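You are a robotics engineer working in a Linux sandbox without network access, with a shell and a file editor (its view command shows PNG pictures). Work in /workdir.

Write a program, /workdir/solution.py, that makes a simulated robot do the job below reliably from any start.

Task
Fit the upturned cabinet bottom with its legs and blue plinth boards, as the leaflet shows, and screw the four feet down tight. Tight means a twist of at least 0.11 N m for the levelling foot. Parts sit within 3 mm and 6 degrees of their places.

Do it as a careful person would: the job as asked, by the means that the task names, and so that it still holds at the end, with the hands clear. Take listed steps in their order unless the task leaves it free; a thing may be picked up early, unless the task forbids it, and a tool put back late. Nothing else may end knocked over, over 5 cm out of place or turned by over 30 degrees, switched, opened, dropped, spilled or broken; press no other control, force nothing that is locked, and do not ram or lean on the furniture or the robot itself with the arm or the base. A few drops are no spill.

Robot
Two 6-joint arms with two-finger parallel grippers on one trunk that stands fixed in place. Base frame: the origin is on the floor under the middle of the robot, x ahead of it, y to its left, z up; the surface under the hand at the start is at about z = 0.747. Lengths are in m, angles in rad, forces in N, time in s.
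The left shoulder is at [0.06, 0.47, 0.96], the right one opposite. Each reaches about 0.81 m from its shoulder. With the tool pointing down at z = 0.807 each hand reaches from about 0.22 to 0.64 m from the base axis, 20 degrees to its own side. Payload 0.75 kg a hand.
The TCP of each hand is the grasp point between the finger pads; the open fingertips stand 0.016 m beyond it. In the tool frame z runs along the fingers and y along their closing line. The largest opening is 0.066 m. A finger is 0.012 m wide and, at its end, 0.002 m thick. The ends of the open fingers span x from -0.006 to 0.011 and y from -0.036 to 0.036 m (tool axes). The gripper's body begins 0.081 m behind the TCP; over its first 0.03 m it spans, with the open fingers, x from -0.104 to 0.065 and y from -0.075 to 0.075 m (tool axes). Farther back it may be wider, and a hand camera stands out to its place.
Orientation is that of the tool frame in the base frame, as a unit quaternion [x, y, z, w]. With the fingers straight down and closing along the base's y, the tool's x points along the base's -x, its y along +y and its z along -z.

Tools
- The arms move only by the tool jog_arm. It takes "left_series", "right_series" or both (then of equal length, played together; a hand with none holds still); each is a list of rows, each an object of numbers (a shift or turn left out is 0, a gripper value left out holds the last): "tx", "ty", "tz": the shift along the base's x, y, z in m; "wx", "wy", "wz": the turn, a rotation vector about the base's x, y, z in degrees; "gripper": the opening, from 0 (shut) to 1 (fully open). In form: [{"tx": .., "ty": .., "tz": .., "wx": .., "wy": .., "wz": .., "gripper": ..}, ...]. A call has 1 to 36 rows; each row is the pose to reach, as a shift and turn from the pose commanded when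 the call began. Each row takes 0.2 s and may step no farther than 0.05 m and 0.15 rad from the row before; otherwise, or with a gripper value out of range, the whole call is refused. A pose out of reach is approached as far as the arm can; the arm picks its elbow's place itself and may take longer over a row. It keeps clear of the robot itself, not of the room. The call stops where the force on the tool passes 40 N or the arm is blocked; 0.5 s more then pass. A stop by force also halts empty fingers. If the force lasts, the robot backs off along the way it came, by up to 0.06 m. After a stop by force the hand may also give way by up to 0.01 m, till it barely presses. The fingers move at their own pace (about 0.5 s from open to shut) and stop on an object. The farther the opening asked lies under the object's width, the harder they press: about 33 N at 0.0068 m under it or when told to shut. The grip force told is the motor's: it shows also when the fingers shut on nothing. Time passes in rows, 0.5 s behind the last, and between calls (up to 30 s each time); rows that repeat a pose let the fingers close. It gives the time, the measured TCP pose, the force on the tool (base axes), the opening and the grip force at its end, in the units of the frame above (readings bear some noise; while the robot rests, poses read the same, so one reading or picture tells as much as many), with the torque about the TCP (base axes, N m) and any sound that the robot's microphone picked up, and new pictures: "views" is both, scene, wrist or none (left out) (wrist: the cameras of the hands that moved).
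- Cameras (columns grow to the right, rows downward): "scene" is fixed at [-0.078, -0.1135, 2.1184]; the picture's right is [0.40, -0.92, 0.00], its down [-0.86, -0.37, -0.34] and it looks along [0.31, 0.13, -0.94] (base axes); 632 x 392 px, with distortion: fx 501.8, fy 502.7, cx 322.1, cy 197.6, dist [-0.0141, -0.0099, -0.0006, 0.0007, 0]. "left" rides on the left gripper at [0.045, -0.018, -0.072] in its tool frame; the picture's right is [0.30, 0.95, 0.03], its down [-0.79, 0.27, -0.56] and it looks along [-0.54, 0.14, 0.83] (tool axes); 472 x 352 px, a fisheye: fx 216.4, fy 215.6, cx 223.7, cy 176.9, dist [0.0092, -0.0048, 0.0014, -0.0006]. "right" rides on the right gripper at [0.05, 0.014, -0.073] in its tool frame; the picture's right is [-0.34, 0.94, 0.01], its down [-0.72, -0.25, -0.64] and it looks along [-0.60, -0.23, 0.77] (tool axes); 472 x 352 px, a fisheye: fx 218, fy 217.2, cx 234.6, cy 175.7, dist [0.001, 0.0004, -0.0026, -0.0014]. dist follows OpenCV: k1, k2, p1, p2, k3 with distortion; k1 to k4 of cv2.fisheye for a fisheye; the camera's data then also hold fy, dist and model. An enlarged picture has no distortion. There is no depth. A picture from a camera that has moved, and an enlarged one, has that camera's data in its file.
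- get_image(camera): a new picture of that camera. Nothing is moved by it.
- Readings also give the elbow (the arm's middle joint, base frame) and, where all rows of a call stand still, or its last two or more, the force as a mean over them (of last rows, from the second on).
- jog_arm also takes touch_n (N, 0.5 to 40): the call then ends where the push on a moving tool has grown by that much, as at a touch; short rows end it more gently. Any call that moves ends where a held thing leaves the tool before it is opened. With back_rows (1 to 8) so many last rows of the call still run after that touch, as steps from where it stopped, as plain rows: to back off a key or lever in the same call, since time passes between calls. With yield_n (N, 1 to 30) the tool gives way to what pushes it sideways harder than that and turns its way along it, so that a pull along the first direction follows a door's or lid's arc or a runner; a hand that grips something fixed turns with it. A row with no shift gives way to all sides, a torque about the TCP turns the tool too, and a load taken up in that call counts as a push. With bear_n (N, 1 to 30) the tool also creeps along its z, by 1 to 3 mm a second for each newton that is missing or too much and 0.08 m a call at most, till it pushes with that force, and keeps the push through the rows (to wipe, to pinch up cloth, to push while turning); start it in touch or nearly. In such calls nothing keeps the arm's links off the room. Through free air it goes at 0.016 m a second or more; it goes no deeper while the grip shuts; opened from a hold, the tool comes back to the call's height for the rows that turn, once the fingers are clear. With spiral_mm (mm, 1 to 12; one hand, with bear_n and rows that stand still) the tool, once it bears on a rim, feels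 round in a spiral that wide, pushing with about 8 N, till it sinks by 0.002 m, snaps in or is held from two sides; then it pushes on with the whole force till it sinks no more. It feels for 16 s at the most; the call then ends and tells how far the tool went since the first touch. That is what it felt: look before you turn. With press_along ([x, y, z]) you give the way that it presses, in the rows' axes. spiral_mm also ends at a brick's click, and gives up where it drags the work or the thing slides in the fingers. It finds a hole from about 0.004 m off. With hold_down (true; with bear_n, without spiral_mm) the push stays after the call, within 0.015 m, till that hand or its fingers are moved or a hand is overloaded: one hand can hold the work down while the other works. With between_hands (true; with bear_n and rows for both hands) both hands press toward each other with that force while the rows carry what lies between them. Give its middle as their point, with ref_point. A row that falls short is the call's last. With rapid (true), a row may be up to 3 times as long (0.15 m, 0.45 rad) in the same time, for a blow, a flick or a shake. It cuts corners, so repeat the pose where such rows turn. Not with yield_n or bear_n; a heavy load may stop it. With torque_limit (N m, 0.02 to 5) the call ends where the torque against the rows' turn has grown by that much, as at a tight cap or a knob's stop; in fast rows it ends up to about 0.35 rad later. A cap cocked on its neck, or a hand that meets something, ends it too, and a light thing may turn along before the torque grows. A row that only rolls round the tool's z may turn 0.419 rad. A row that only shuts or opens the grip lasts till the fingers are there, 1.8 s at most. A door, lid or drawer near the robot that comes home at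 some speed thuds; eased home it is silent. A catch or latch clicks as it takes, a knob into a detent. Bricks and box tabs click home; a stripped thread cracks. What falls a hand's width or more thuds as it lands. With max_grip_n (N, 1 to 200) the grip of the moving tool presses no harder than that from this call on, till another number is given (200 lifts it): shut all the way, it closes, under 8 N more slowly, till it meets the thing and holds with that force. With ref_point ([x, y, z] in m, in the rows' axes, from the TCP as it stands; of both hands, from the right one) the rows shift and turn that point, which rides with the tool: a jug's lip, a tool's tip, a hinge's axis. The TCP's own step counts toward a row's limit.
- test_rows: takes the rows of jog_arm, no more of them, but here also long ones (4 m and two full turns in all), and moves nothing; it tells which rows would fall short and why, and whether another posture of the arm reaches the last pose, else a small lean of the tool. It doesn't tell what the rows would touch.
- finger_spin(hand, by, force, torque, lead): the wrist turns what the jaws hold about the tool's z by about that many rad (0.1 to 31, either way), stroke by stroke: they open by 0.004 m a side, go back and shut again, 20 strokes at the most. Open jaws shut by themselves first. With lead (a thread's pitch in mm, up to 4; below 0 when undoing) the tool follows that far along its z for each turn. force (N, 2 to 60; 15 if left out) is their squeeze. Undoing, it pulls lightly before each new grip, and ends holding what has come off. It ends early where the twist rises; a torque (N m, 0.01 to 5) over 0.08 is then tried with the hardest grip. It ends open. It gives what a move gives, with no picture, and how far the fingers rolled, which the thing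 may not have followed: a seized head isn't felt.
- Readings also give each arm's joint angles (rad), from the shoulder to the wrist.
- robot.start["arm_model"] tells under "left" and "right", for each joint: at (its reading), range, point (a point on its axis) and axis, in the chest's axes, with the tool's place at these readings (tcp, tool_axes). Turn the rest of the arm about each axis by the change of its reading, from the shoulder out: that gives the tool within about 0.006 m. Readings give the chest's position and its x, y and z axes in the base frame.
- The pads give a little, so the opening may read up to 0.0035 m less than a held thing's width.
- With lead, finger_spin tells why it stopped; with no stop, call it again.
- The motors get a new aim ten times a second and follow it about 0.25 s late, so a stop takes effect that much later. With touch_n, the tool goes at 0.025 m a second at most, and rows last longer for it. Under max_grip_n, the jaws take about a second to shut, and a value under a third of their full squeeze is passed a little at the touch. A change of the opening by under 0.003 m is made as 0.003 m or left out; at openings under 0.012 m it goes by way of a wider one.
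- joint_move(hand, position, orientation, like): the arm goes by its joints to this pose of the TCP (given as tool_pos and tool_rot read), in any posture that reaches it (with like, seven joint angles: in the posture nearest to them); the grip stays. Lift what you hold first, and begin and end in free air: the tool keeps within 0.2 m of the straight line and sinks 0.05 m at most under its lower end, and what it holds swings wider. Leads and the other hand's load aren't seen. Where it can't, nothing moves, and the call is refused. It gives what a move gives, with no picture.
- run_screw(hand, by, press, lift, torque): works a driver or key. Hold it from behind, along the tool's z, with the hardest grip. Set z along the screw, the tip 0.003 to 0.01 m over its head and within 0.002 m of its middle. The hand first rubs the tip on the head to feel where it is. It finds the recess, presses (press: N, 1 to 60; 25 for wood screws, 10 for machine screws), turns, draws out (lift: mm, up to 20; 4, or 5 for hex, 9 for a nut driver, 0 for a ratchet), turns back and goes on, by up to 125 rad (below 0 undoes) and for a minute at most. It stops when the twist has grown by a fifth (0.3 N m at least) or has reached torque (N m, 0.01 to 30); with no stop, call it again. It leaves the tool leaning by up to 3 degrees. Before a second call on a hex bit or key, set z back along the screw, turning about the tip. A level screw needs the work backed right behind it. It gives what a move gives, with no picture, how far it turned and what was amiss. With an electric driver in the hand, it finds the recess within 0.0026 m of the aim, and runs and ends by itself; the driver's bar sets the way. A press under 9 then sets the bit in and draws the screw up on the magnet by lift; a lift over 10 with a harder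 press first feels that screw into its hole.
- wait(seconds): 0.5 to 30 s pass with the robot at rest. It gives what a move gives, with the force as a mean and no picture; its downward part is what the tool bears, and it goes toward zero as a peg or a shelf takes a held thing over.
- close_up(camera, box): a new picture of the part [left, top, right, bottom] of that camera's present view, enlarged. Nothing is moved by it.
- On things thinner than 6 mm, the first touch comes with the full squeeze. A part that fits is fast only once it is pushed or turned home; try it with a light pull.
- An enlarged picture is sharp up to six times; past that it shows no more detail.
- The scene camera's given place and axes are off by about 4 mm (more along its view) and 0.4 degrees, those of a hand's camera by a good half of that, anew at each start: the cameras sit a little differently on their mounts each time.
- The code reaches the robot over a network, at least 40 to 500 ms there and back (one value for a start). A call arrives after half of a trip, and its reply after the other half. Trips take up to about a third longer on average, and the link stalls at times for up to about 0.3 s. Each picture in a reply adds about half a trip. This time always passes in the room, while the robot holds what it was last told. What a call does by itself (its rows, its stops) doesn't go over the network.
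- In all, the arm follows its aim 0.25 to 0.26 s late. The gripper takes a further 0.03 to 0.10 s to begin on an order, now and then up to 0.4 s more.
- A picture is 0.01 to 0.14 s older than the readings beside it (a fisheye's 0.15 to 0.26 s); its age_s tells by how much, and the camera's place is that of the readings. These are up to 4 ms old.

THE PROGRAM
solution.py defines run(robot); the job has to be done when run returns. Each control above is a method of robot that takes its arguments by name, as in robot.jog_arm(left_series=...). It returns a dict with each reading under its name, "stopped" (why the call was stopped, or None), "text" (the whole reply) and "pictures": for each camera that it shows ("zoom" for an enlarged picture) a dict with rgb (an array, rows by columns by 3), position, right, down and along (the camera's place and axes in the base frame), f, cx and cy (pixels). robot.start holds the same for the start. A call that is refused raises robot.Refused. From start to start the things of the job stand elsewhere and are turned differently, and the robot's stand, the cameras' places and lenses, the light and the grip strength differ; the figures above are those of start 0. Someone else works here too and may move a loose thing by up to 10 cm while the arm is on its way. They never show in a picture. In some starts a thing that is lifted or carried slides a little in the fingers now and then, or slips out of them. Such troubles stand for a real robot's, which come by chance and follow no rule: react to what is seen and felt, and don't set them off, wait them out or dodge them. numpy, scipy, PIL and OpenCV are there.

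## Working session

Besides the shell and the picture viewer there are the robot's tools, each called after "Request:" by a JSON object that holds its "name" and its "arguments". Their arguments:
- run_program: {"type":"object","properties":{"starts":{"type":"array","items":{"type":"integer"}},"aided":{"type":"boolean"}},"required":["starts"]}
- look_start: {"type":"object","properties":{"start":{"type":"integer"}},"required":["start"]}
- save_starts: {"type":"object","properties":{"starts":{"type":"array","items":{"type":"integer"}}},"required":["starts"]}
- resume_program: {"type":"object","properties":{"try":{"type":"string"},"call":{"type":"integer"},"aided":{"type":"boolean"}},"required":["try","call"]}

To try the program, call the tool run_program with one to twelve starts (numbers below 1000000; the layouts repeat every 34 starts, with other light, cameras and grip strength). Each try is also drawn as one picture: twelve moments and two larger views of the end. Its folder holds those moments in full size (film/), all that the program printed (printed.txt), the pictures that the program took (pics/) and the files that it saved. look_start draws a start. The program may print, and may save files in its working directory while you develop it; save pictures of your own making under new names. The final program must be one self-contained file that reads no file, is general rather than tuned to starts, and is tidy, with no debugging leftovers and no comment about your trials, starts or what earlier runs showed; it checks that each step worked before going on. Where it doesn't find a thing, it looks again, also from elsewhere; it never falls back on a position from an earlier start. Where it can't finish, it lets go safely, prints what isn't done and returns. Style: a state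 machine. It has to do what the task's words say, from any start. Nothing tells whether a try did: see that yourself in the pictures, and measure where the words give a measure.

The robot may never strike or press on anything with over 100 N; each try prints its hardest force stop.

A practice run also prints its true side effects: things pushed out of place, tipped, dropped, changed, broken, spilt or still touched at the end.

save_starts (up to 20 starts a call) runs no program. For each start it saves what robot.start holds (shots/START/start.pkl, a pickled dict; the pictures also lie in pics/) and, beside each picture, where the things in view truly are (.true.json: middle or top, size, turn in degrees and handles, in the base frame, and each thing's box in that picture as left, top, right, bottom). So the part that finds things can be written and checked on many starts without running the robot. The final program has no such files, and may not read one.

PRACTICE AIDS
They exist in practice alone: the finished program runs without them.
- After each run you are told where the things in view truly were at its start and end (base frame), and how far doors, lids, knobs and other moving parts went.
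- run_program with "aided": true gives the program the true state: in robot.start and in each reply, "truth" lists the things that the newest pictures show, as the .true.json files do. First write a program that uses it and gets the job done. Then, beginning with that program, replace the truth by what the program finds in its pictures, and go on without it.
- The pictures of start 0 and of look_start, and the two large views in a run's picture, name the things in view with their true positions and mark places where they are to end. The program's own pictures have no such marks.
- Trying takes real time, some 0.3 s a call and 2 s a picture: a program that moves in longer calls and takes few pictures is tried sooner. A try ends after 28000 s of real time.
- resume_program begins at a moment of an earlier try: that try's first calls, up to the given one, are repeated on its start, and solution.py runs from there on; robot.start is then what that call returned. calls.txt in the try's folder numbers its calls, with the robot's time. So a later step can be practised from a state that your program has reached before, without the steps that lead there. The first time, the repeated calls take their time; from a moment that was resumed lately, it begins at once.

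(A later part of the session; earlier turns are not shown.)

```bash
cd /workdir; cat src/g_find.py src/h_kit.py
```

```text
# ---------------------------------------------------------------- finding the panel and the parts

def find_panel(view, shape, level):
    """The panel's pose: a pale rectangle with its holes, sought in the picture as seen from above."""
    pitch, k = 3 * MM, shape.solids.half[0, 0] / DIM['panel_x']
    x, y = np.meshgrid(np.arange(0.05, 0.9, pitch), np.arange(-0.5, 0.7, pitch), indexing='ij')
    ground = np.stack([x, y, np.full_like(x, level)], -1)
    uv = view.project(ground)
    valid = (view.usable(uv) & (view.sample(view.hidden_by(view.fingers).astype(np.float32), uv) == 0)).astype(np.float32)
    top = view.sample(view.tone, uv)
    pale = np.log(np.maximum(1.5 * top.min(-1) - 0.5 * top.max(-1), 0) + 30)
    cells = np.stack(np.meshgrid(*[np.arange(-62, 63) * pitch / k] * 2, indexing='ij'), -1)

    def mean(image, region):
        region = region.astype(np.float32) / region.sum()
        share = cv2.filter2D(valid, -1, region, borderType=cv2.BORDER_CONSTANT)
        return cv2.filter2D(image * valid, -1, region, borderType=cv2.BORDER_CONSTANT) / np.maximum(share, 0.01), share

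    yaws = np.arange(0, 180, 3) * DEG
    scores = []
    for yaw in yaws:
        outside = (abs(cells @ rot(yaw * Z)[:2, :2]) - [DIM['panel_x'], DIM['panel_y']]).max(-1)
        inner, shown = mean(pale, outside < -16)
        scatter = np.sqrt(np.maximum(mean(pale ** 2, outside < -16)[0] - inner ** 2, 0))
        border, share = mean(pale, (outside > 4) & (outside < 24))
        scores.append(np.where(np.minimum(share, shown) > 0.55, (inner - border) / (scatter + 0.1), -1))
    best, which = np.max(scores, 0), np.argmax(scores, 0)
    peaks = np.argwhere(best == cv2.dilate(best, np.ones((15, 15))))
    peaks = peaks[np.argsort(-best[tuple(peaks.T)])[:3]]
    spread = covariance([10 * MM, 10 * MM, 15 * MM], [0.05, 0.05, 0.04])
    fits = [search(shape, pose(rot(yaws[which[i, j]] * Z), ground[i, j]), [view], spread, tries=20000)
            for i, j in peaks if best[i, j] >= best.max() / 2]
    return max(fits, key=lambda fit: fit.score * min(1, fit.count / 200), default=Fit(pose()))


# Brightness, blueness and greenness of each material, as logarithms against the kit board:
# on an upright face, on one that looks up, and their spread.
PAINTS = np.array([[(-0.95, 0.07, -0.050), (-0.45, 0.12, -0.070), (0.36, 0.10, 0.040)],
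                   [(-0.20, 0.15, -0.060), (0.25, 0.21, -0.080), (0.25, 0.08, 0.035)],
                   [(-0.58, 0.43, -0.040), (-0.10, 0.52, -0.040), (0.28, 0.15, 0.045)],
                   [(-0.22, -0.16, -0.030), (0.55, -0.07, -0.060), (0.28, 0.10, 0.035)]])
WAYS = all_ways(200)


class Template:
    """What a part shows toward each direction: points on its edges, on its faces and just beside it."""

    def __init__(self, shape):
        self.middle = shape.middle
        self.materials = np.intersect1d(shape.faces[:, 6], range(4)).astype(int)
        solids, rng = shape.solids, np.random.default_rng(0)
        cloud = rng.uniform(shape.points.min(0), shape.points.max(0), (400, 3))
        self.core = cloud[solids.distance(cloud) < 0][:14]
        grown = Solids(solids.T, solids.half + 2.5 * MM, solids.is_round)
        edges, faces, beside = [], [], []
        for way in WAYS:
            eye = self.middle + 0.4 * way
            shown = shape.edges[seen_edges(shape, pose(), eye), :6]
            runs = unit(np.cross(shown[:, 3:], way))
            edges.append(self.draw(shown, ((runs @ runs.T) ** 12).sum(1) ** -0.8, 96))
            shown = shape.faces[seen_faces(shape, pose(), eye)]
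            faces.append(self.draw(shown, abs(shown[:, 3:6] @ way), 64))
            ring = (edges[-1][:, :3] + 6 * MM * unit(np.cross(rng.normal(size=(3, 96, 3)), way))).reshape(-1, 3)
            beside.append(thin(ring[~grown.hide(eye, 2 * ring - eye)], 24, True))
        self.edges, self.faces, self.beside = np.array(edges), np.array(faces), np.array(beside)

    @staticmethod
    def draw(rows, weights, count):
        return rows[np.searchsorted(np.cumsum(weights) / weights.sum(), (np.arange(count) + 0.5) / count)]


class Scout:
    """Seeks parts in views whose cameras are known, by their edges and colours."""

    CELL = 6 * MM
    WORTH = dict(long=2.2, short=1.2, leg=1.0, socket=0.9, foot=1.0)

    def __init__(self, kit, views, spot=None, radius=0.0):
        self.kit, self.views = kit, views
        self.low, self.high = np.array([-0.56, -0.26, -0.03]), np.array([0.56, 0.3, 0.11])
        if spot is not None:
            self.low[:2], self.high[:2] = at(inv(kit.P), spot)[:2] + [[-radius], [radius]]
        self.rng = np.random.default_rng(len(views))
        self.free, self.paints = [], []
        for view in views:
            free = ~(view.blind | view.hidden_by(view.fingers))
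            self.free.append(np.pad(free, 1))
            self.paints.append(np.pad(self.paint_maps(view, free), ((1, 1), (1, 1), (0, 2), (0, 0))))

    def paint_maps(self, view, free):
        """For each material, upright and looking up: the log odds that a pixel shows it."""
        uv = np.stack(np.indices(free.shape)[::-1], -1)
        x, y, _ = np.moveaxis(apply(inv(self.kit.P), view.on_level(uv, self.kit.point(0, 0, MAT_Z)[2])), -1, 0) / MM
        tone = np.log(view.tone + 5) @ np.array([[1 / 3, -1, -0.5], [1 / 3, 0, 1], [1 / 3, 1, -0.5]], np.float32)
        area = free & (abs(x) < 480) & (abs(y - 25) < 220)
        mat = tone[area & (abs(x) < 350) & (abs(y - 25) < 150) & ((abs(x) > 145) | (abs(y) > 100))]
        maps = np.zeros(free.shape + (4, 2), np.float32)
        if len(mat) > 500:
            tone = tone - np.median(mat[mat[:, 2] > np.median(mat[:, 2])], 0) + [0, 0, 0.015]
            for material, up in np.ndindex(4, 2):
                like = np.exp(-0.5 * norm((tone - PAINTS[material, up]) / PAINTS[material, 2]) ** 2)
                maps[..., material, up] = np.log(0.1 + like / (like[area].mean() + 0.1 * like + 1e-3))
        return maps

    def explain(self, solids):
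        """Takes the pixels that these solids cover out of the search."""
        for view, free in zip(self.views, self.free):
            free[1:-1, 1:-1] &= ~view.hidden_by(solids)

    def evidence(self, kind, poses, tolerance=1):
        """How well the views bear out a part at each pose; tolerance is in pixels."""
        template = self.kit.template(kind)
        total, seen = np.zeros((2, len(poses)))
        for view, free, paint in zip(self.views, self.free, self.paints):
            uv = view.project(at(poses, template.middle))
            index = np.flatnonzero((abs(uv - view.size / 2) < view.size / 2 + 20).all(1))
            T = poses[index]
            sight = at(inv(T), view.eye) - template.middle
            way, weight = (sight @ WAYS.T).argmax(1), np.minimum(0.4 / norm(sight), 1) ** 2
            edges, faces, beside = (rows[way, ::tolerance] for rows in (template.edges, template.faces, template.beside))
            votes, cells = edge_votes(view, edges, T, tolerance)
            lines = ((votes - 0.36 - 0.05 * tolerance) * free[cells]).mean(1)
            seen[index] += weight * free[cells].mean(1)
            cells = view.cells(view.project(apply(T, faces[..., :3])))
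            up = (faces[..., 3:6] * T[:, None, 2, :3]).sum(2) > 0.45
            colours = (paint[cells + (faces[..., 6].astype(int), up.astype(int))] * free[cells]).mean(1)
            cells = view.cells(view.project(apply(T, beside)))
            spill = (paint[cells][:, :, template.materials].max((2, 3), initial=0) * free[cells]).mean(1)
            total[index] += weight * np.maximum(5 * lines + 0.6 * colours - 0.8 * spill, -0.6)
        sunk = self.kit.depth_in_ground(apply(poses, self.kit.shapes[kind].corners)).max(1)
        return (2 * total / np.sqrt(seen + 0.5) - 0.6 * (poses[:, 2, 2] < 0.9999)
                - np.maximum(sunk - 3 * MM * tolerance, 0) / (5 * MM) - self.kit.letdowns_near(kind, poses))

    def seeds(self, kind, tilted, count):
        """Random poses of a part at rest, where the pictures show its colours."""
        kit, template, rng = self.kit, self.kit.template(kind), self.rng
        grid = np.stack(np.meshgrid(*map(np.arange, self.low, self.high, [self.CELL] * 3), indexing='ij'), -1)
        points = apply(kit.P, grid.reshape(-1, 3))
        votes = -9.0 * kit.leaflet.hide(kit.point(0, 0, 400), points)
        for view, free, paint in zip(self.views, self.free, self.paints):
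            odds = cv2.GaussianBlur(paint[:, :, template.materials].max((2, 3), initial=-1.5) * free, (0, 0), 2)
            votes += odds[view.cells(view.project(points))]
        votes = np.clip(votes, -3, 2.5).reshape(grid.shape[:3])
        weights = np.exp(np.minimum(votes[:, :, 2:12].max(2), 2.5)).ravel()
        n = 12 * count
        centres = grid[:, :, 0].reshape(-1, 3)[rng.choice(len(weights), n, p=weights / weights.sum())]
        axes = np.eye(3)[rng.integers(1 + (kind == 'socket'), size=n)]
        R = rot(rng.uniform(-np.pi, np.pi, (n, 1)) * Z) @ rot(tilted * rng.uniform(-np.pi, np.pi, (n, 1)) * axes)
        centres[:, 2] = rng.uniform(TABLE_Z, 0, n) * MM - (R[:, 2] @ (kit.shapes[kind].corners - template.middle).T).min(1)
        poses = pose(R, centres - R @ template.middle)
        cells = np.clip(np.rint((apply(poses, template.core) - self.low) / self.CELL).astype(int), 0, np.array(votes.shape) - 1)
        scores = votes[tuple(cells.T)].mean(0)
        _, place = np.unique(np.rint(centres[:, :2] / 0.015) @ [1000, 1], return_inverse=True)
        order = np.lexsort((-scores, place))
        rank = np.arange(n) - np.searchsorted(place[order], place[order])
        return kit.P @ poses[order[np.argsort(rank / (0.002 * count) - scores[order])[:count]]]

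    def distinct(self, kind, poses, scores, count, each):
        """The best poses, of which only so many may lie at one place."""
        order = np.argsort(-scores)[:10 * count + 3000]
        centres = at(poses[order], self.kit.shapes[kind].middle)
        chosen = []
        while len(order) and len(chosen) < count:
            near = norm(centres - centres[0]) < 0.02
            chosen += list(order[near][:each])
            order, centres = order[~near], centres[~near]
        return poses[chosen]

    def climb(self, kind, poses, rounds):
        """Improves poses by random steps; those that stand upright stay so."""
        shape = self.kit.shapes[kind]
        swing = min(0.3, 0.012 / norm(shape.corners - shape.middle).max())
        scatter = np.array([1.5 * MM / swing, 5 * MM, 4 * MM, 0.3, swing, swing])
        for tolerance, size, count, each in rounds:
            poses = self.distinct(kind, poses, self.evidence(kind, poses, tolerance), count, each)
            steps = self.rng.normal(size=(24, len(poses), 6)) * scatter * size * (self.rng.random((24, len(poses), 6)) < 0.6)
            steps[:2] = 0
            steps[1, :, 5] = np.pi / 2
            steps[:, poses[:, 2, 2] > 0.9999, 3:5] = 0
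            poses = (poses @ nudge(pose(), steps.reshape(-1, 6), shape.middle).reshape(24, -1, 4, 4)).reshape(-1, 4, 4)
        return self.distinct(kind, poses, self.evidence(kind, poses), 12, 1)

    def candidates(self, kind, tilted):
        return self.climb(kind, self.seeds(kind, tilted, 30000 if tilted else 15000),
                          ((3, 1, 200, 10), (2, 0.6, 100, 6), (2, 0.5, 60, 4), (1, 0.3, 40, 3), (1, 0.2, 24, 2)))

    def polish(self, kind, T):
        """The best pose of a part that lies about here, upright or not."""
        middle = self.kit.shapes[kind].middle
        steps = self.rng.normal(size=(3000, 6)) * [5 * MM, 5 * MM, 8 * MM, 0.5, 0.5, 0.5]
        steps[1500:, 3:] = np.outer(self.rng.uniform(-np.pi, np.pi, 1500), T[:3, 0])
        rounds = ((2, 0.8, 20, 20), (1, 0.5, 12, 12)) + ((1, 0.3, 6, 6), (1, 0.15, 4, 4)) * 2
        best = np.array([self.climb(kind, poses, rounds)[0] for poses in (T[None], nudge(T, steps, at(T, middle)))])
        return best[self.evidence(kind, best).argmax()]

    def find(self, wanted):
        """Up to the wanted number of parts of each kind: the clear ones first, then those that lie askew."""
        wanted, found = dict(wanted), []
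        for tilts, least in (((0,), 3.5), ((0, 1), 2.2)):
            pool = {kind: np.concatenate([self.candidates(kind, t) for t in tilts]) for kind in wanted if wanted[kind]}
            while any(wanted.values()):
                scores = {kind: self.evidence(kind, pool[kind]) for kind in wanted if wanted[kind]}
                scores = {kind: s for kind, s in scores.items() if s.max() > least}
                if not scores:
                    break
                kind = max(scores, key=lambda kind: self.WORTH[kind] * scores[kind].max())
                T = self.polish(kind, pool[kind][scores[kind].argmax()])
                found.append(Part(kind, T, self.evidence(kind, T[None])[0]))
                self.explain(self.kit.shapes[kind].solids.moved(T))
                wanted[kind] -= 1
        return found


# ---------------------------------------------------------------- what is known of the work

class Part:
    """A loose part: its pose, and the evidence on which it was found."""

    def __init__(self, kind, T, evidence):
        self.kind, self.T, self.evidence = kind, T, evidence


class Slot:
    """Where a part belongs: its pose on the panel, how many turns of it fit, how deep it goes in,
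    and the point of the part that enters first."""

    def __init__(self, name, kind, place, yaw, turns, depth, lead=(0, 0, 0)):
        self.name, self.kind, self.turns = name, kind, turns
        self.place, self.yaw, self.depth, self.lead = np.array(place, float), yaw, depth, np.array(lead, float)
        self.rise = 85 if kind in ('long', 'short') else depth + 25
        self.done = False


def list_slots():
    """The leaflet's steps in their order, each with its far row first."""
    d = DIM
    sides, rows = ((1, 'left'), (-1, 'right')), ((-1, 'far'), (1, 'near'))
    corners = [(f'{row} {side}', i * d['leg_x'], j * d['leg_y']) for j, row in rows for i, side in sides]
    leg_top = d['floor_z'] + d['leg_z']
    return ([Slot(n + ' socket', 'socket', (x, y, 0), 0, 2, d['dowel_z'], (0, 0, -d['dowel_z'])) for n, x, y in corners]
            + [Slot(n + ' leg', 'leg', (x, y, d['floor_z']), 0, 4, d['cup_z'] - d['floor_z']) for n, x, y in corners]
            + [Slot(n + ' long board', 'long', (0, j * (d['leg_y'] + d['collar_y']), 0), np.pi * (j > 0), 1,
                    leg_top - d['collar_low'], (0, d['collar_y'], d['collar_low'])) for j, n in rows]
            + [Slot(n + ' short board', 'short', (i * d['groove_x'], 0, 0), np.pi / 2, 2, d['board_z']) for i, n in sides]
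            + [Slot(n + ' foot', 'foot', (x, y, leg_top), 0, 24, d['stem_z'], (0, 0, -d['stem_z']))
               for n, x, y in corners])


class Kit:
    """The panel's pose P, the kit's scale k, the slots and the loose parts.

    Letdowns note where a part was not found or could not be taken, and with which pose of the hand."""

    def __init__(self):
        self.models = build_shapes(DIM)
        self.slots, self.loose, self.letdowns = list_slots(), [], []
        self.settle(pose(), 0.96)

    def settle(self, P, k):
        self.P, self.k = P, k
        self.shapes = {kind: shape.scaled(k * MM) for kind, shape in self.models.items()}
        self.leaflet = leaflet().scaled(k * MM).moved(P)
        self.fittings = kit_fittings().scaled(k * MM).moved(P) + self.leaflet
        self._templates, self._grasps = {}, {}

    def template(self, kind):
        if kind not in self._templates:
            self._templates[kind] = Template(self.shapes[kind])
        return self._templates[kind]

    def grasps(self, kind):
        if kind not in self._grasps:
            self._grasps[kind] = Grasps(kind, self.shapes[kind], self.k)
        return self._grasps[kind]

    def point(self, x, y, z=0):
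        return at(self.P, np.array([x, y, z]) * self.k * MM)

    def middle(self, part):
        return at(part.T, self.shapes[part.kind].middle)

    def homes(self, slot):
        """The poses in which a part is right in this slot."""
        yaws = slot.yaw + np.arange(slot.turns) * 2 * np.pi / slot.turns
        return self.P @ pose(rot(np.outer(yaws, Z)), slot.place * self.k * MM)

    def misfit(self, slot, T):
        """The step from the nearest right pose in a slot to this one."""
        homes = self.homes(slot)
        steps = gap(homes, T, at(homes, self.shapes[slot.kind].middle))
        return steps[norm(steps[:, 3:]).argmin()]

    def work(self):
        """The panel with all that is fitted, as one shape."""
        fitted = [self.shapes[s.kind].moved(inv(self.P) @ self.homes(s)[0]) for s in self.slots if s.done]
        return sum(fitted, self.shapes['panel'])

    def loose_solids(self, but=None):
        return sum((self.shapes[p.kind].solids.moved(p.T) for p in self.loose if p is not but), Solids())

    def solids(self, but=None):
        return self.fittings + self.work().solids.moved(self.P) + self.loose_solids(but)

    def terrain(self, but=None):
        return Terrain(self.solids(but), self.point(0, 0, TABLE_Z)[2])

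    def depth_in_ground(self, points):
        x, y, z = np.moveaxis(apply(inv(self.P), points), -1, 0) / (self.k * MM)
        return (np.where((abs(x) < 375) & (abs(y - 25) < 160), MAT_Z, TABLE_Z) - z) * MM

    def missing(self):
        """How many parts of each kind are needed but not found."""
        counts = {kind: 0 for kind in Scout.WORTH}
        for slot in self.slots:
            counts[slot.kind] += not slot.done
        for part in self.loose:
            counts[part.kind] -= 1
        return counts

    def letdowns_near(self, kind, poses):
        middles = at(poses, self.shapes[kind].middle)
        return sum(1.0 * (norm(middles - spot) < 0.02) for which, spot, _ in self.letdowns if which == kind)

    def shunning(self, tools):
        """Added costs for poses of the hand that are like one that has failed."""
        steps = [gap(tool, tools) for _, _, tool in self.letdowns]
        return sum(3.0 * ((norm(s[:, :3]) < 0.015) & (norm(s[:, 3:]) < 0.4)) for s in steps) + np.zeros(len(tools))
```

```bash
cd /workdir; cat src/i_job.py; cat devlog.py sh.py lg.py
```

```text
# ---------------------------------------------------------------- the job

# Arm, point looked at (mm on the panel), distance, and turn of the view against the panel.
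STATIONS = (('left', 60, 110, 0.28, -45), ('left', 240, 80, 0.38, 10), ('left', 340, 30, 0.36, -85),
            ('right', -20, 60, 0.32, 0), ('right', -220, 60, 0.36, 0), ('right', -320, -10, 0.34, 80))
SAFE_HEIGHT = 0.115
HOVER = 0.04
GOOD_FIT = 0.55
THREAD_PITCH = 3 * MM
TIME_LIMIT = 4500


class Job:
    """The state machine: each state is a method that returns the next one."""

    def __init__(self, robot):
        self.arms = {side: Arm(robot, side) for side in ('left', 'right')}
        self.arms['left'].other, self.arms['right'].other = self.arms['right'], self.arms['left']
        self.kit = Kit()
        self.arm = self.arms['left']
        self.level = 0.9
        self.sightings, self.surveys = [], 0
        self.slot = self.part = self.move = self.spot = None
        self.rng = np.random.default_rng(1)

    # ---- moving

    def use(self, arm):
        """Makes this arm the working one, and parks the other over its own side."""
        other = self.arm = arm.other
        park = pose(rot(0.5 * np.sign(other.chain.shoulder[1]) * Z) @ DOWN,
                    other.chain.shoulder * [1, 1.2, 1] + [0.2, 0, 0.16])
        if norm(gap(other.T, park)[:3]) > 0.05:
            self.travel(park)
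        self.arm = arm

    def travel(self, T, width=None):
        """Goes to a pose over all that stands on the table; tells whether it got there."""
        arm, riders = self.arm, hand_points(FULL_OPEN)[0]
        if arm.held is not None:
            riders = np.r_[riders, apply(inv(arm.T) @ arm.carried, self.shape.corners)]
        return not arm.swing(T, riders, self.level, width)['stopped']

    def withdraw(self, distance=HOVER):
        return not self.arm.line(shift(-distance * way_in(self.arm.T)) @ self.arm.T, 0.008)['stopped']

    def hover(self, goal, height, lead=(0, 0, 0), tries=3):
        """Holds the carried part over a goal, with its leading point right above its place."""
        arm = self.arm
        return arm.poise(arm.tool_for(shift(height * Z) @ goal), point=at(inv(arm.T) @ arm.carried, lead), tries=tries)

    def press(self, goal, force, step, lead=(0, 0, 0)):
        arm = self.arm
        return arm.push(arm.tool_for(goal), at(inv(arm.T) @ arm.carried, lead), force, step=step)

    @property
    def shape(self):
        return self.kit.shapes[self.part.kind]

    @property
    def grasps(self):
        return self.kit.grasps(self.part.kind)

    @property
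    def holding(self):
        return -5 * MM < self.arm.width - self.grasps.width < 2.5 * MM

    # ---- seeing

    def sight_panel(self, view, fit):
        """Keeps a view of the panel for the calibration, if the fit is a good one."""
        if fit.score < 0.7 or fit.count < 120:
            return False
        T = fit.T if fit.T[1, 0] > 0 else fit.T @ turn(np.pi * Z)
        self.sightings.append((view, inv(T) @ view.T, self.kit.k, fit.noise()))
        self.calibrate(T if len(self.sightings) == 1 else self.kit.P)
        return True

    def calibrate(self, guess):
        """Finds the panel's pose and the kit's scale that suit all sightings best, and both arms' errors."""
        def surprises(x):
            P, found, last = pose(rot(x[3] * Z), x[:3]), [[(x[4] - 0.96) / 0.04]], {}
            for arm in self.arms.values():
                arm.calibration.reset()
            for view, camera, k, noise in self.sightings:
                calibration, q = view.arm.calibration, view.arm.chain.angles(view.reading)
                calibration.moved(q - last.get(view.arm, q))
                last[view.arm] = q
                measured = P @ pose(camera[:3, :3], camera[:3, 3] * x[4] / k)
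                found.append(calibration.update(view.reading, measured, noise, P[:3, 3]))
                view.T = calibration.camera(view.reading)
            return np.concatenate(found)
        x = np.r_[guess[:3, 3], heading(guess[:3, 0]), self.kit.k]
        for _ in range(2):
            now = surprises(x)
            slope = np.array([surprises(x + step) - now for step in 1e-4 * np.eye(5)]).T / 1e-4
            x = x - np.linalg.lstsq(slope, now, rcond=None)[0]
        surprises(x)
        self.kit.settle(pose(rot(x[3] * Z), x[:3]), x[4])
        self.level = x[2] + SAFE_HEIGHT

    def fix(self, views, others):
        """Corrects the working arm's calibration by where its camera sees the work."""
        arm, P, work = self.arm, self.kit.P, self.kit.work()
        pivot = at(P, work.middle)
        doubt = 2 * arm.calibration.doubt(arm.reading, pivot) + covariance(0.5 * MM, 0.002)
        fit = search(work, P, views, doubt, others, tries=3000, keep=3)
        if fit.score < 0.5 and fit.count > 150:
            wide = search(work, P, views, doubt + SLIDE, others, tries=30000)
            if wide.score > max(fit.score + 0.08, 0.5):
                fit = wide
                for each in self.arms.values():
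                    each.calibration.loosen()
        if fit.score < 0.45 or fit.count < 80:
            return False
        arm.calibration.update(arm.reading, P @ inv(fit.T) @ arm.camera, fit.noise(), pivot)
        for view in views:
            view.T = arm.camera
        return True

    def locate(self, views, spread):
        """The fit of the present part where it lies."""
        part, others = self.part, self.kit.solids(self.part).near(self.part.T[:3, 3], 0.15)
        starts = [part.T] + [part.T @ turn(np.pi / 2 * Z)] * (part.kind == 'socket')
        return max((search(self.shape, T, views, spread, others) for T in starts), key=lambda fit: fit.score)

    def check_hand(self, goal):
        """Sees how the part sits in the hand, and the hand over the work; tells whether the part is seen."""
        arm = self.arm
        whole = arm.look()
        close = arm.zoom(np.r_[apply(goal, self.shape.corners), apply(arm.carried, self.shape.corners)], 40)
        spread = covariance([4 * MM, 1.5 * MM, 5 * MM], [0.025, 0.07, 0.03], arm.T[:3, :3])
        fit = search(self.shape, arm.carried, [close], spread, tries=6000)
        if fit.score < GOOD_FIT:
            fit = max(fit, search(self.shape, arm.carried, [close], 8 * spread, tries=40000), key=lambda f: f.score)
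        if fit.score > 0.45:
            arm.held = inv(arm.camera) @ fit.T
        self.fix([whole, close], self.shape.solids.moved(arm.carried) + self.kit.loose_solids(self.part))
        return fit.score > 0.45

    def scan(self, views, spot=None, radius=0.0):
        """Adds the missing parts that these views show."""
        kit = self.kit
        scout = Scout(kit, views, spot, radius)
        fitted = [kit.shapes[s.kind].solids.moved(kit.homes(s)[0]) for s in kit.slots if s.done]
        scout.explain(sum(fitted, kit.loose_solids()))
        kit.loose += scout.find(kit.missing())

    def let_down(self):
        self.kit.letdowns.append((self.part.kind, self.kit.middle(self.part), self.part.T @ self.move.grasp))

    def lose(self, spot):
        """Gives up what was known of the present part, and looks for it round a spot."""
        self.kit.loose.remove(self.part)
        self.arm.held, self.spot = None, spot
        return self.inspect

    # ---- planning

    def slot_costs(self, costs):
        """A foot's place counts only where the hand can go on to turn it."""
        return costs if self.slot.kind != 'foot' else np.mean([np.roll(costs, i, 0) for i in range(7)], 0)

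    def stops(self, part, terrain):
        kit = self.kit
        return resting_places(part.kind, kit.shapes[part.kind], kit.P, kit.k, terrain, part.T[2, 2] < 0.5)

    def plan(self, part, with_stops):
        kit, arms = self.kit, list(self.arms.values())
        grasps, terrain, goals = kit.grasps(part.kind), kit.terrain(part), kit.homes(self.slot)
        start = cost_table(arms, grasps, part.T[None], terrain, grasps.opening)[0]
        start += np.tile(kit.shunning(part.T @ grasps.poses), 2) + max(0, 4 - part.evidence)
        rise = self.slot.rise * MM
        ends = self.slot_costs(cost_table(arms, grasps, goals, terrain, grasps.width + 9 * MM, rise))
        if not with_stops:
            return plan_move(arms, grasps, start, goals, ends)
        stops, tolls = self.stops(part, terrain)
        between = cost_table(arms, grasps, stops, terrain, grasps.opening)
        return plan_move(arms, grasps, start, goals, ends, stops, between, tolls)

    # ---- states

    def seek_panel(self):
        for side, x, y in (('left', 0.45, 0.1), ('left', 0.58, 0.1), ('left', 0.45, 0.3), ('right', 0.45, -0.1)):
            self.use(self.arms[side])
            self.travel(self.arm.vantage(np.array([x, y, 0.775]), 0.38, 0), FULL_OPEN)
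            view = self.arm.look()
            if self.sight_panel(view, find_panel(view, self.kit.shapes['panel'], 0.775)):
                return self.survey
        return self.finish

    def survey(self):
        """Looks over the whole kit; the first time it also calibrates, later it looks from other places."""
        kit, first = self.kit, self.surveys == 0
        views = [s[0] for s in self.sightings if first]
        for side, *station in STATIONS:
            x, y, distance, yaw = station + (not first) * self.rng.normal(size=4) * [50, 60, 0.02, 30]
            self.use(self.arms[side])
            arm = self.arm
            self.travel(arm.vantage(kit.point(x, y), distance, heading(kit.P[:3, 0]) + (yaw - 90) * DEG), FULL_OPEN)
            view = arm.look()
            views.append(view)
            panel, doubt = kit.shapes['panel'], 2 * arm.calibration.doubt(arm.reading, kit.P[:3, 3])
            if not first:
                self.fix([view], kit.loose_solids())
            elif not self.sight_panel(view, search(panel, kit.P, [view], doubt, tries=30000)):
                self.sight_panel(view, find_panel(view, panel, kit.P[2, 3]))
        self.surveys += 1
        kit.loose = []
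        self.scan(views)
        return self.choose

    def inspect(self):
        """Looks round one spot from three sides."""
        self.use(min(self.arms.values(), key=lambda arm: norm(arm.chain.shoulder - self.spot) - 0.05 * (arm is self.arm)))
        arm, views = self.arm, []
        outward = heading(self.spot - arm.chain.shoulder) + self.rng.uniform(-0.3, 0.3)
        for yaw, distance in ((-1.2, 0.24), (0, 0.28), (1.2, 0.24)):
            target = np.r_[self.spot[:2], self.kit.P[2, 3]] - 0.03 * rot((outward + yaw) * Z) @ X
            self.travel(arm.vantage(target, distance, outward + yaw), FULL_OPEN)
            views.append(arm.look())
            self.fix(views[-1:], self.kit.loose_solids())
        self.scan(views, self.spot, 0.16)
        return self.choose

    def choose(self):
        kit = self.kit
        self.slot = next((slot for slot in kit.slots if not slot.done), None)
        if self.slot is None or self.arm.clock > TIME_LIMIT:
            return self.finish
        parts = [part for part in kit.loose if part.kind == self.slot.kind]
        moves = [self.plan(part, False) for part in parts]
        if all(move.cost > 5 for move in moves):
            moves = [self.plan(part, True) for part in parts]
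        if not any(np.isfinite(move.cost) for move in moves):
            return self.survey if self.surveys < 6 else self.finish
        self.move, self.part = min(zip(moves, parts), key=lambda pair: pair[0].cost)
        return self.approach

    def approach(self):
        """Brings the open hand over the part, and looks until the part stays where the hand expects it."""
        self.use(self.move.arm)
        arm, part, planned = self.arm, self.part, self.part.T
        way = way_in(part.T @ self.move.grasp)
        self.travel(shift(-1.3 * HOVER * way) @ part.T @ self.move.grasp, self.grasps.opening)
        tilt = 0.04 if part.T[2, 2] > 0.999 else 0.12
        for attempt in range(5):
            fit = self.locate([arm.zoom(apply(part.T, self.shape.corners), 45)], covariance(6 * MM, [tilt, tilt, 0.08]))
            if fit.score < GOOD_FIT:
                break
            if part.kind == 'foot':
                fit.T = fit.T @ turn((part.T[:3, 2] @ gap(fit.T, part.T)[3:]) * Z)
            step, change = gap(part.T, fit.T, self.kit.middle(part)), gap(planned, fit.T, self.kit.middle(part))
            part.T, part.evidence = fit.T, max(part.evidence, 4)
            if norm(change[:3]) > 0.015 or norm(change[3:]) > 0.2:
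                return self.choose
            if attempt and norm(step[:3]) < 2.5 * MM:
                return self.grasp
            arm.poise(shift(-0.8 * HOVER * way) @ part.T @ self.move.grasp, way, within=1.5 * MM)
        self.let_down()
        return self.lose(self.kit.middle(part))

    def grasp(self):
        arm, T = self.arm, self.part.T @ self.move.grasp
        reply = arm.line(T, 0.008, free=False)
        if not reply['stopped'] and gap(arm.T, T)[:3] @ way_in(T) < 6 * MM:
            arm.grip(0)
            if self.holding:
                arm.held = inv(arm.camera) @ self.part.T
                return self.carry
            arm.grip(self.grasps.opening)
        self.withdraw()
        self.let_down()
        return self.choose

    def carry(self):
        arm, move = self.arm, self.move
        height = 0.02 + move.final * self.slot.depth * self.kit.k * MM
        if self.withdraw():
            self.travel(arm.tool_for(shift(height * Z) @ move.goal))
        if not self.holding:
            return self.lose(arm.T[:3, 3])
        self.check_hand(move.goal)
        return self.insert if move.final else self.set_down

    def set_down(self):
        self.hover(self.move.goal, 6 * MM, tries=2)
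        self.press(self.move.goal, 2.5, 3 * MM)
        self.arm.relax()
        return self.release

    def insert(self):
        arm, slot, goal = self.arm, self.slot, self.move.goal
        depth, lead = slot.depth * self.kit.k * MM, slot.lead * self.kit.k * MM
        self.hover(goal, depth + 9 * MM, lead, tries=1)
        for attempt in range(7):
            self.check_hand(goal)
            aim = shift((attempt > 1) * 1.2 * MM * rot(2.4 * attempt * Z) @ X) @ goal
            self.hover(aim, depth + 4.5 * MM, lead)
            if not self.holding:
                return self.lose(arm.T[:3, 3])
            if slot.kind == 'foot':
                return self.start_thread
            short = self.press(aim, 8 + attempt, 4 * MM, lead)
            if short < depth - 3 * MM:
                short = self.press(aim, 22, 7 * MM, lead)
            arm.relax()
            if short < 3 * MM:
                return self.release
            arm.line(shift((depth + 8 * MM - short) * Z) @ arm.T, 0.005)
        return self.finish

    def start_thread(self):
        return self.finish

    def release(self):
        arm = self.arm
        self.part.T, arm.held = arm.carried, None
        arm.grip(self.grasps.width + 9 * MM)
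        self.withdraw()
        return self.verify if self.move.final else self.choose

    def verify(self):
        arm, kit, part = self.arm, self.kit, self.part
        views = [arm.look(), arm.zoom(apply(part.T, self.shape.corners), 60)]
        self.fix(views, kit.loose_solids())
        fit = self.locate(views, covariance(2 * MM, 0.03))
        if fit.score < 0.45:
            return self.lose(kit.middle(part))
        part.T, misfit = fit.T, kit.misfit(self.slot, fit.T)
        if norm(misfit[:3]) < 2.5 * MM and norm(misfit[3:]) < 4 * DEG:
            self.slot.done = True
            kit.loose.remove(part)
        return self.choose

    def finish(self):
        self.use(self.arm.other)
        self.use(self.arm.other)
        undone = [slot.name for slot in self.kit.slots if not slot.done]
        print('Not done: ' + ', '.join(undone) if undone else 'All parts are fitted and the feet are tight.')


def run(robot):
    state = Job(robot).seek_panel
    while state:
        state = state()
import pickle,glob,sys,types,os,time
def build():
    src=''.join(open(f).read() for f in sorted(glob.glob('/workdir/src/[a-z]_*.py')))
    open('asm_src.py','w').write(src)
    m=types.ModuleType('asm'); sys.modules['asm']=m
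    exec(compile(src,os.path.abspath('asm_src.py'),'exec'),m.__dict__); return m
class Logged:
    """robot wrapper: counts calls, keeps replies, survives pickling"""
    real=None
    def __init__(s,robot): Logged.real=robot; s.start=robot.start; s.Refused=robot.Refused; s.n=0; s.log=[]; s.truth=robot.start.get('truth')
    def __getstate__(s): return {'n':s.n}
    def __setstate__(s,d): s.__dict__.update(d); s.log=[]; s.start=Logged.real.start if Logged.real else None; s.Refused=Logged.real.Refused if Logged.real else Exception; s.truth=None
    def __getattr__(s,name):
        if name.startswith('__'): raise AttributeError(name)
        def f(**k):
            r=getattr(Logged.real,name)(**k); s.n+=1
            s.log.append((s.n,name,k,r)); s.truth=r.get('truth',s.truth)
            return r
        return f
    def save(s): pickle.dump(s.log,open('log.pkl','wb'))
def checkpoint(obj,n): pickle.dump(obj,open(f'ck{n}.pkl','wb'))
import sys,glob
from PIL import Image,ImageDraw
d=glob.glob('/workdir/runs/'+sys.argv[1]+'*')[0]; cols=int(sys.argv[2]); size=int(sys.argv[3])
fs=[f for p in sys.argv[4:] for f in sorted(glob.glob(d+'/'+p+'*'))if f[-3:] in('jpg','png')]
W=Image.new('RGB',(size*cols,size*((len(fs)+cols-1)//cols)))
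for i,f in enumerate(fs):
    im=Image.open(f).convert('RGB'); s=size/max(im.size); im=im.resize((int(im.width*s),int(im.height*s)),Image.LANCZOS); ImageDraw.Draw(im).text((3,3),f.split('/')[-1],fill=(255,255,0)); W.paste(im,(i%cols*size,i//cols*size))
W.save('/workdir/tmp/m.png')
import sys,pickle,glob,numpy as np
np.set_printoptions(precision=1,suppress=True,linewidth=220)
d=glob.glob('/workdir/runs/'+sys.argv[1]+'*')[0]; L=pickle.load(open(d+'/log.pkl','rb'))
a,b=int(sys.argv[2]),int(sys.argv[3]); h='right'
for n,name,k,r in L:
    if 'left_series' in k or k.get('hand')=='left': h='left'
    if 'right_series' in k or k.get('hand')=='right': h='right'
    if not a<=n<=b: continue
    if h+'_tool_pos' not in r: print(n,name,k); continue
    rows=k.get(h+'_series',[{}]); l=rows[-1]
    ex=[t for t in r['text'].split('\n') if not t.startswith(('left_','right_','chest','truth','clock')) and 'joints allow' not in t]
    print(n,h[0],len(rows),np.array([l.get(c,0)*(1e3 if c[0]=='t' else 1) for c in('tx','ty','tz','wx','wy','wz')]),{x:y for x,y in k.items() if x not in(h+'_series','press_along')} or '','pos',np.array(r[h+'_tool_pos'])*1e3,'F',np.array(r[h+'_force']),'M',r[h+'_torque'],'w %.1f %.0fN'%(r[h+'_gripper_width']*1e3,r[h+'_finger_force']),' | '.join(ex)[:230])
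```

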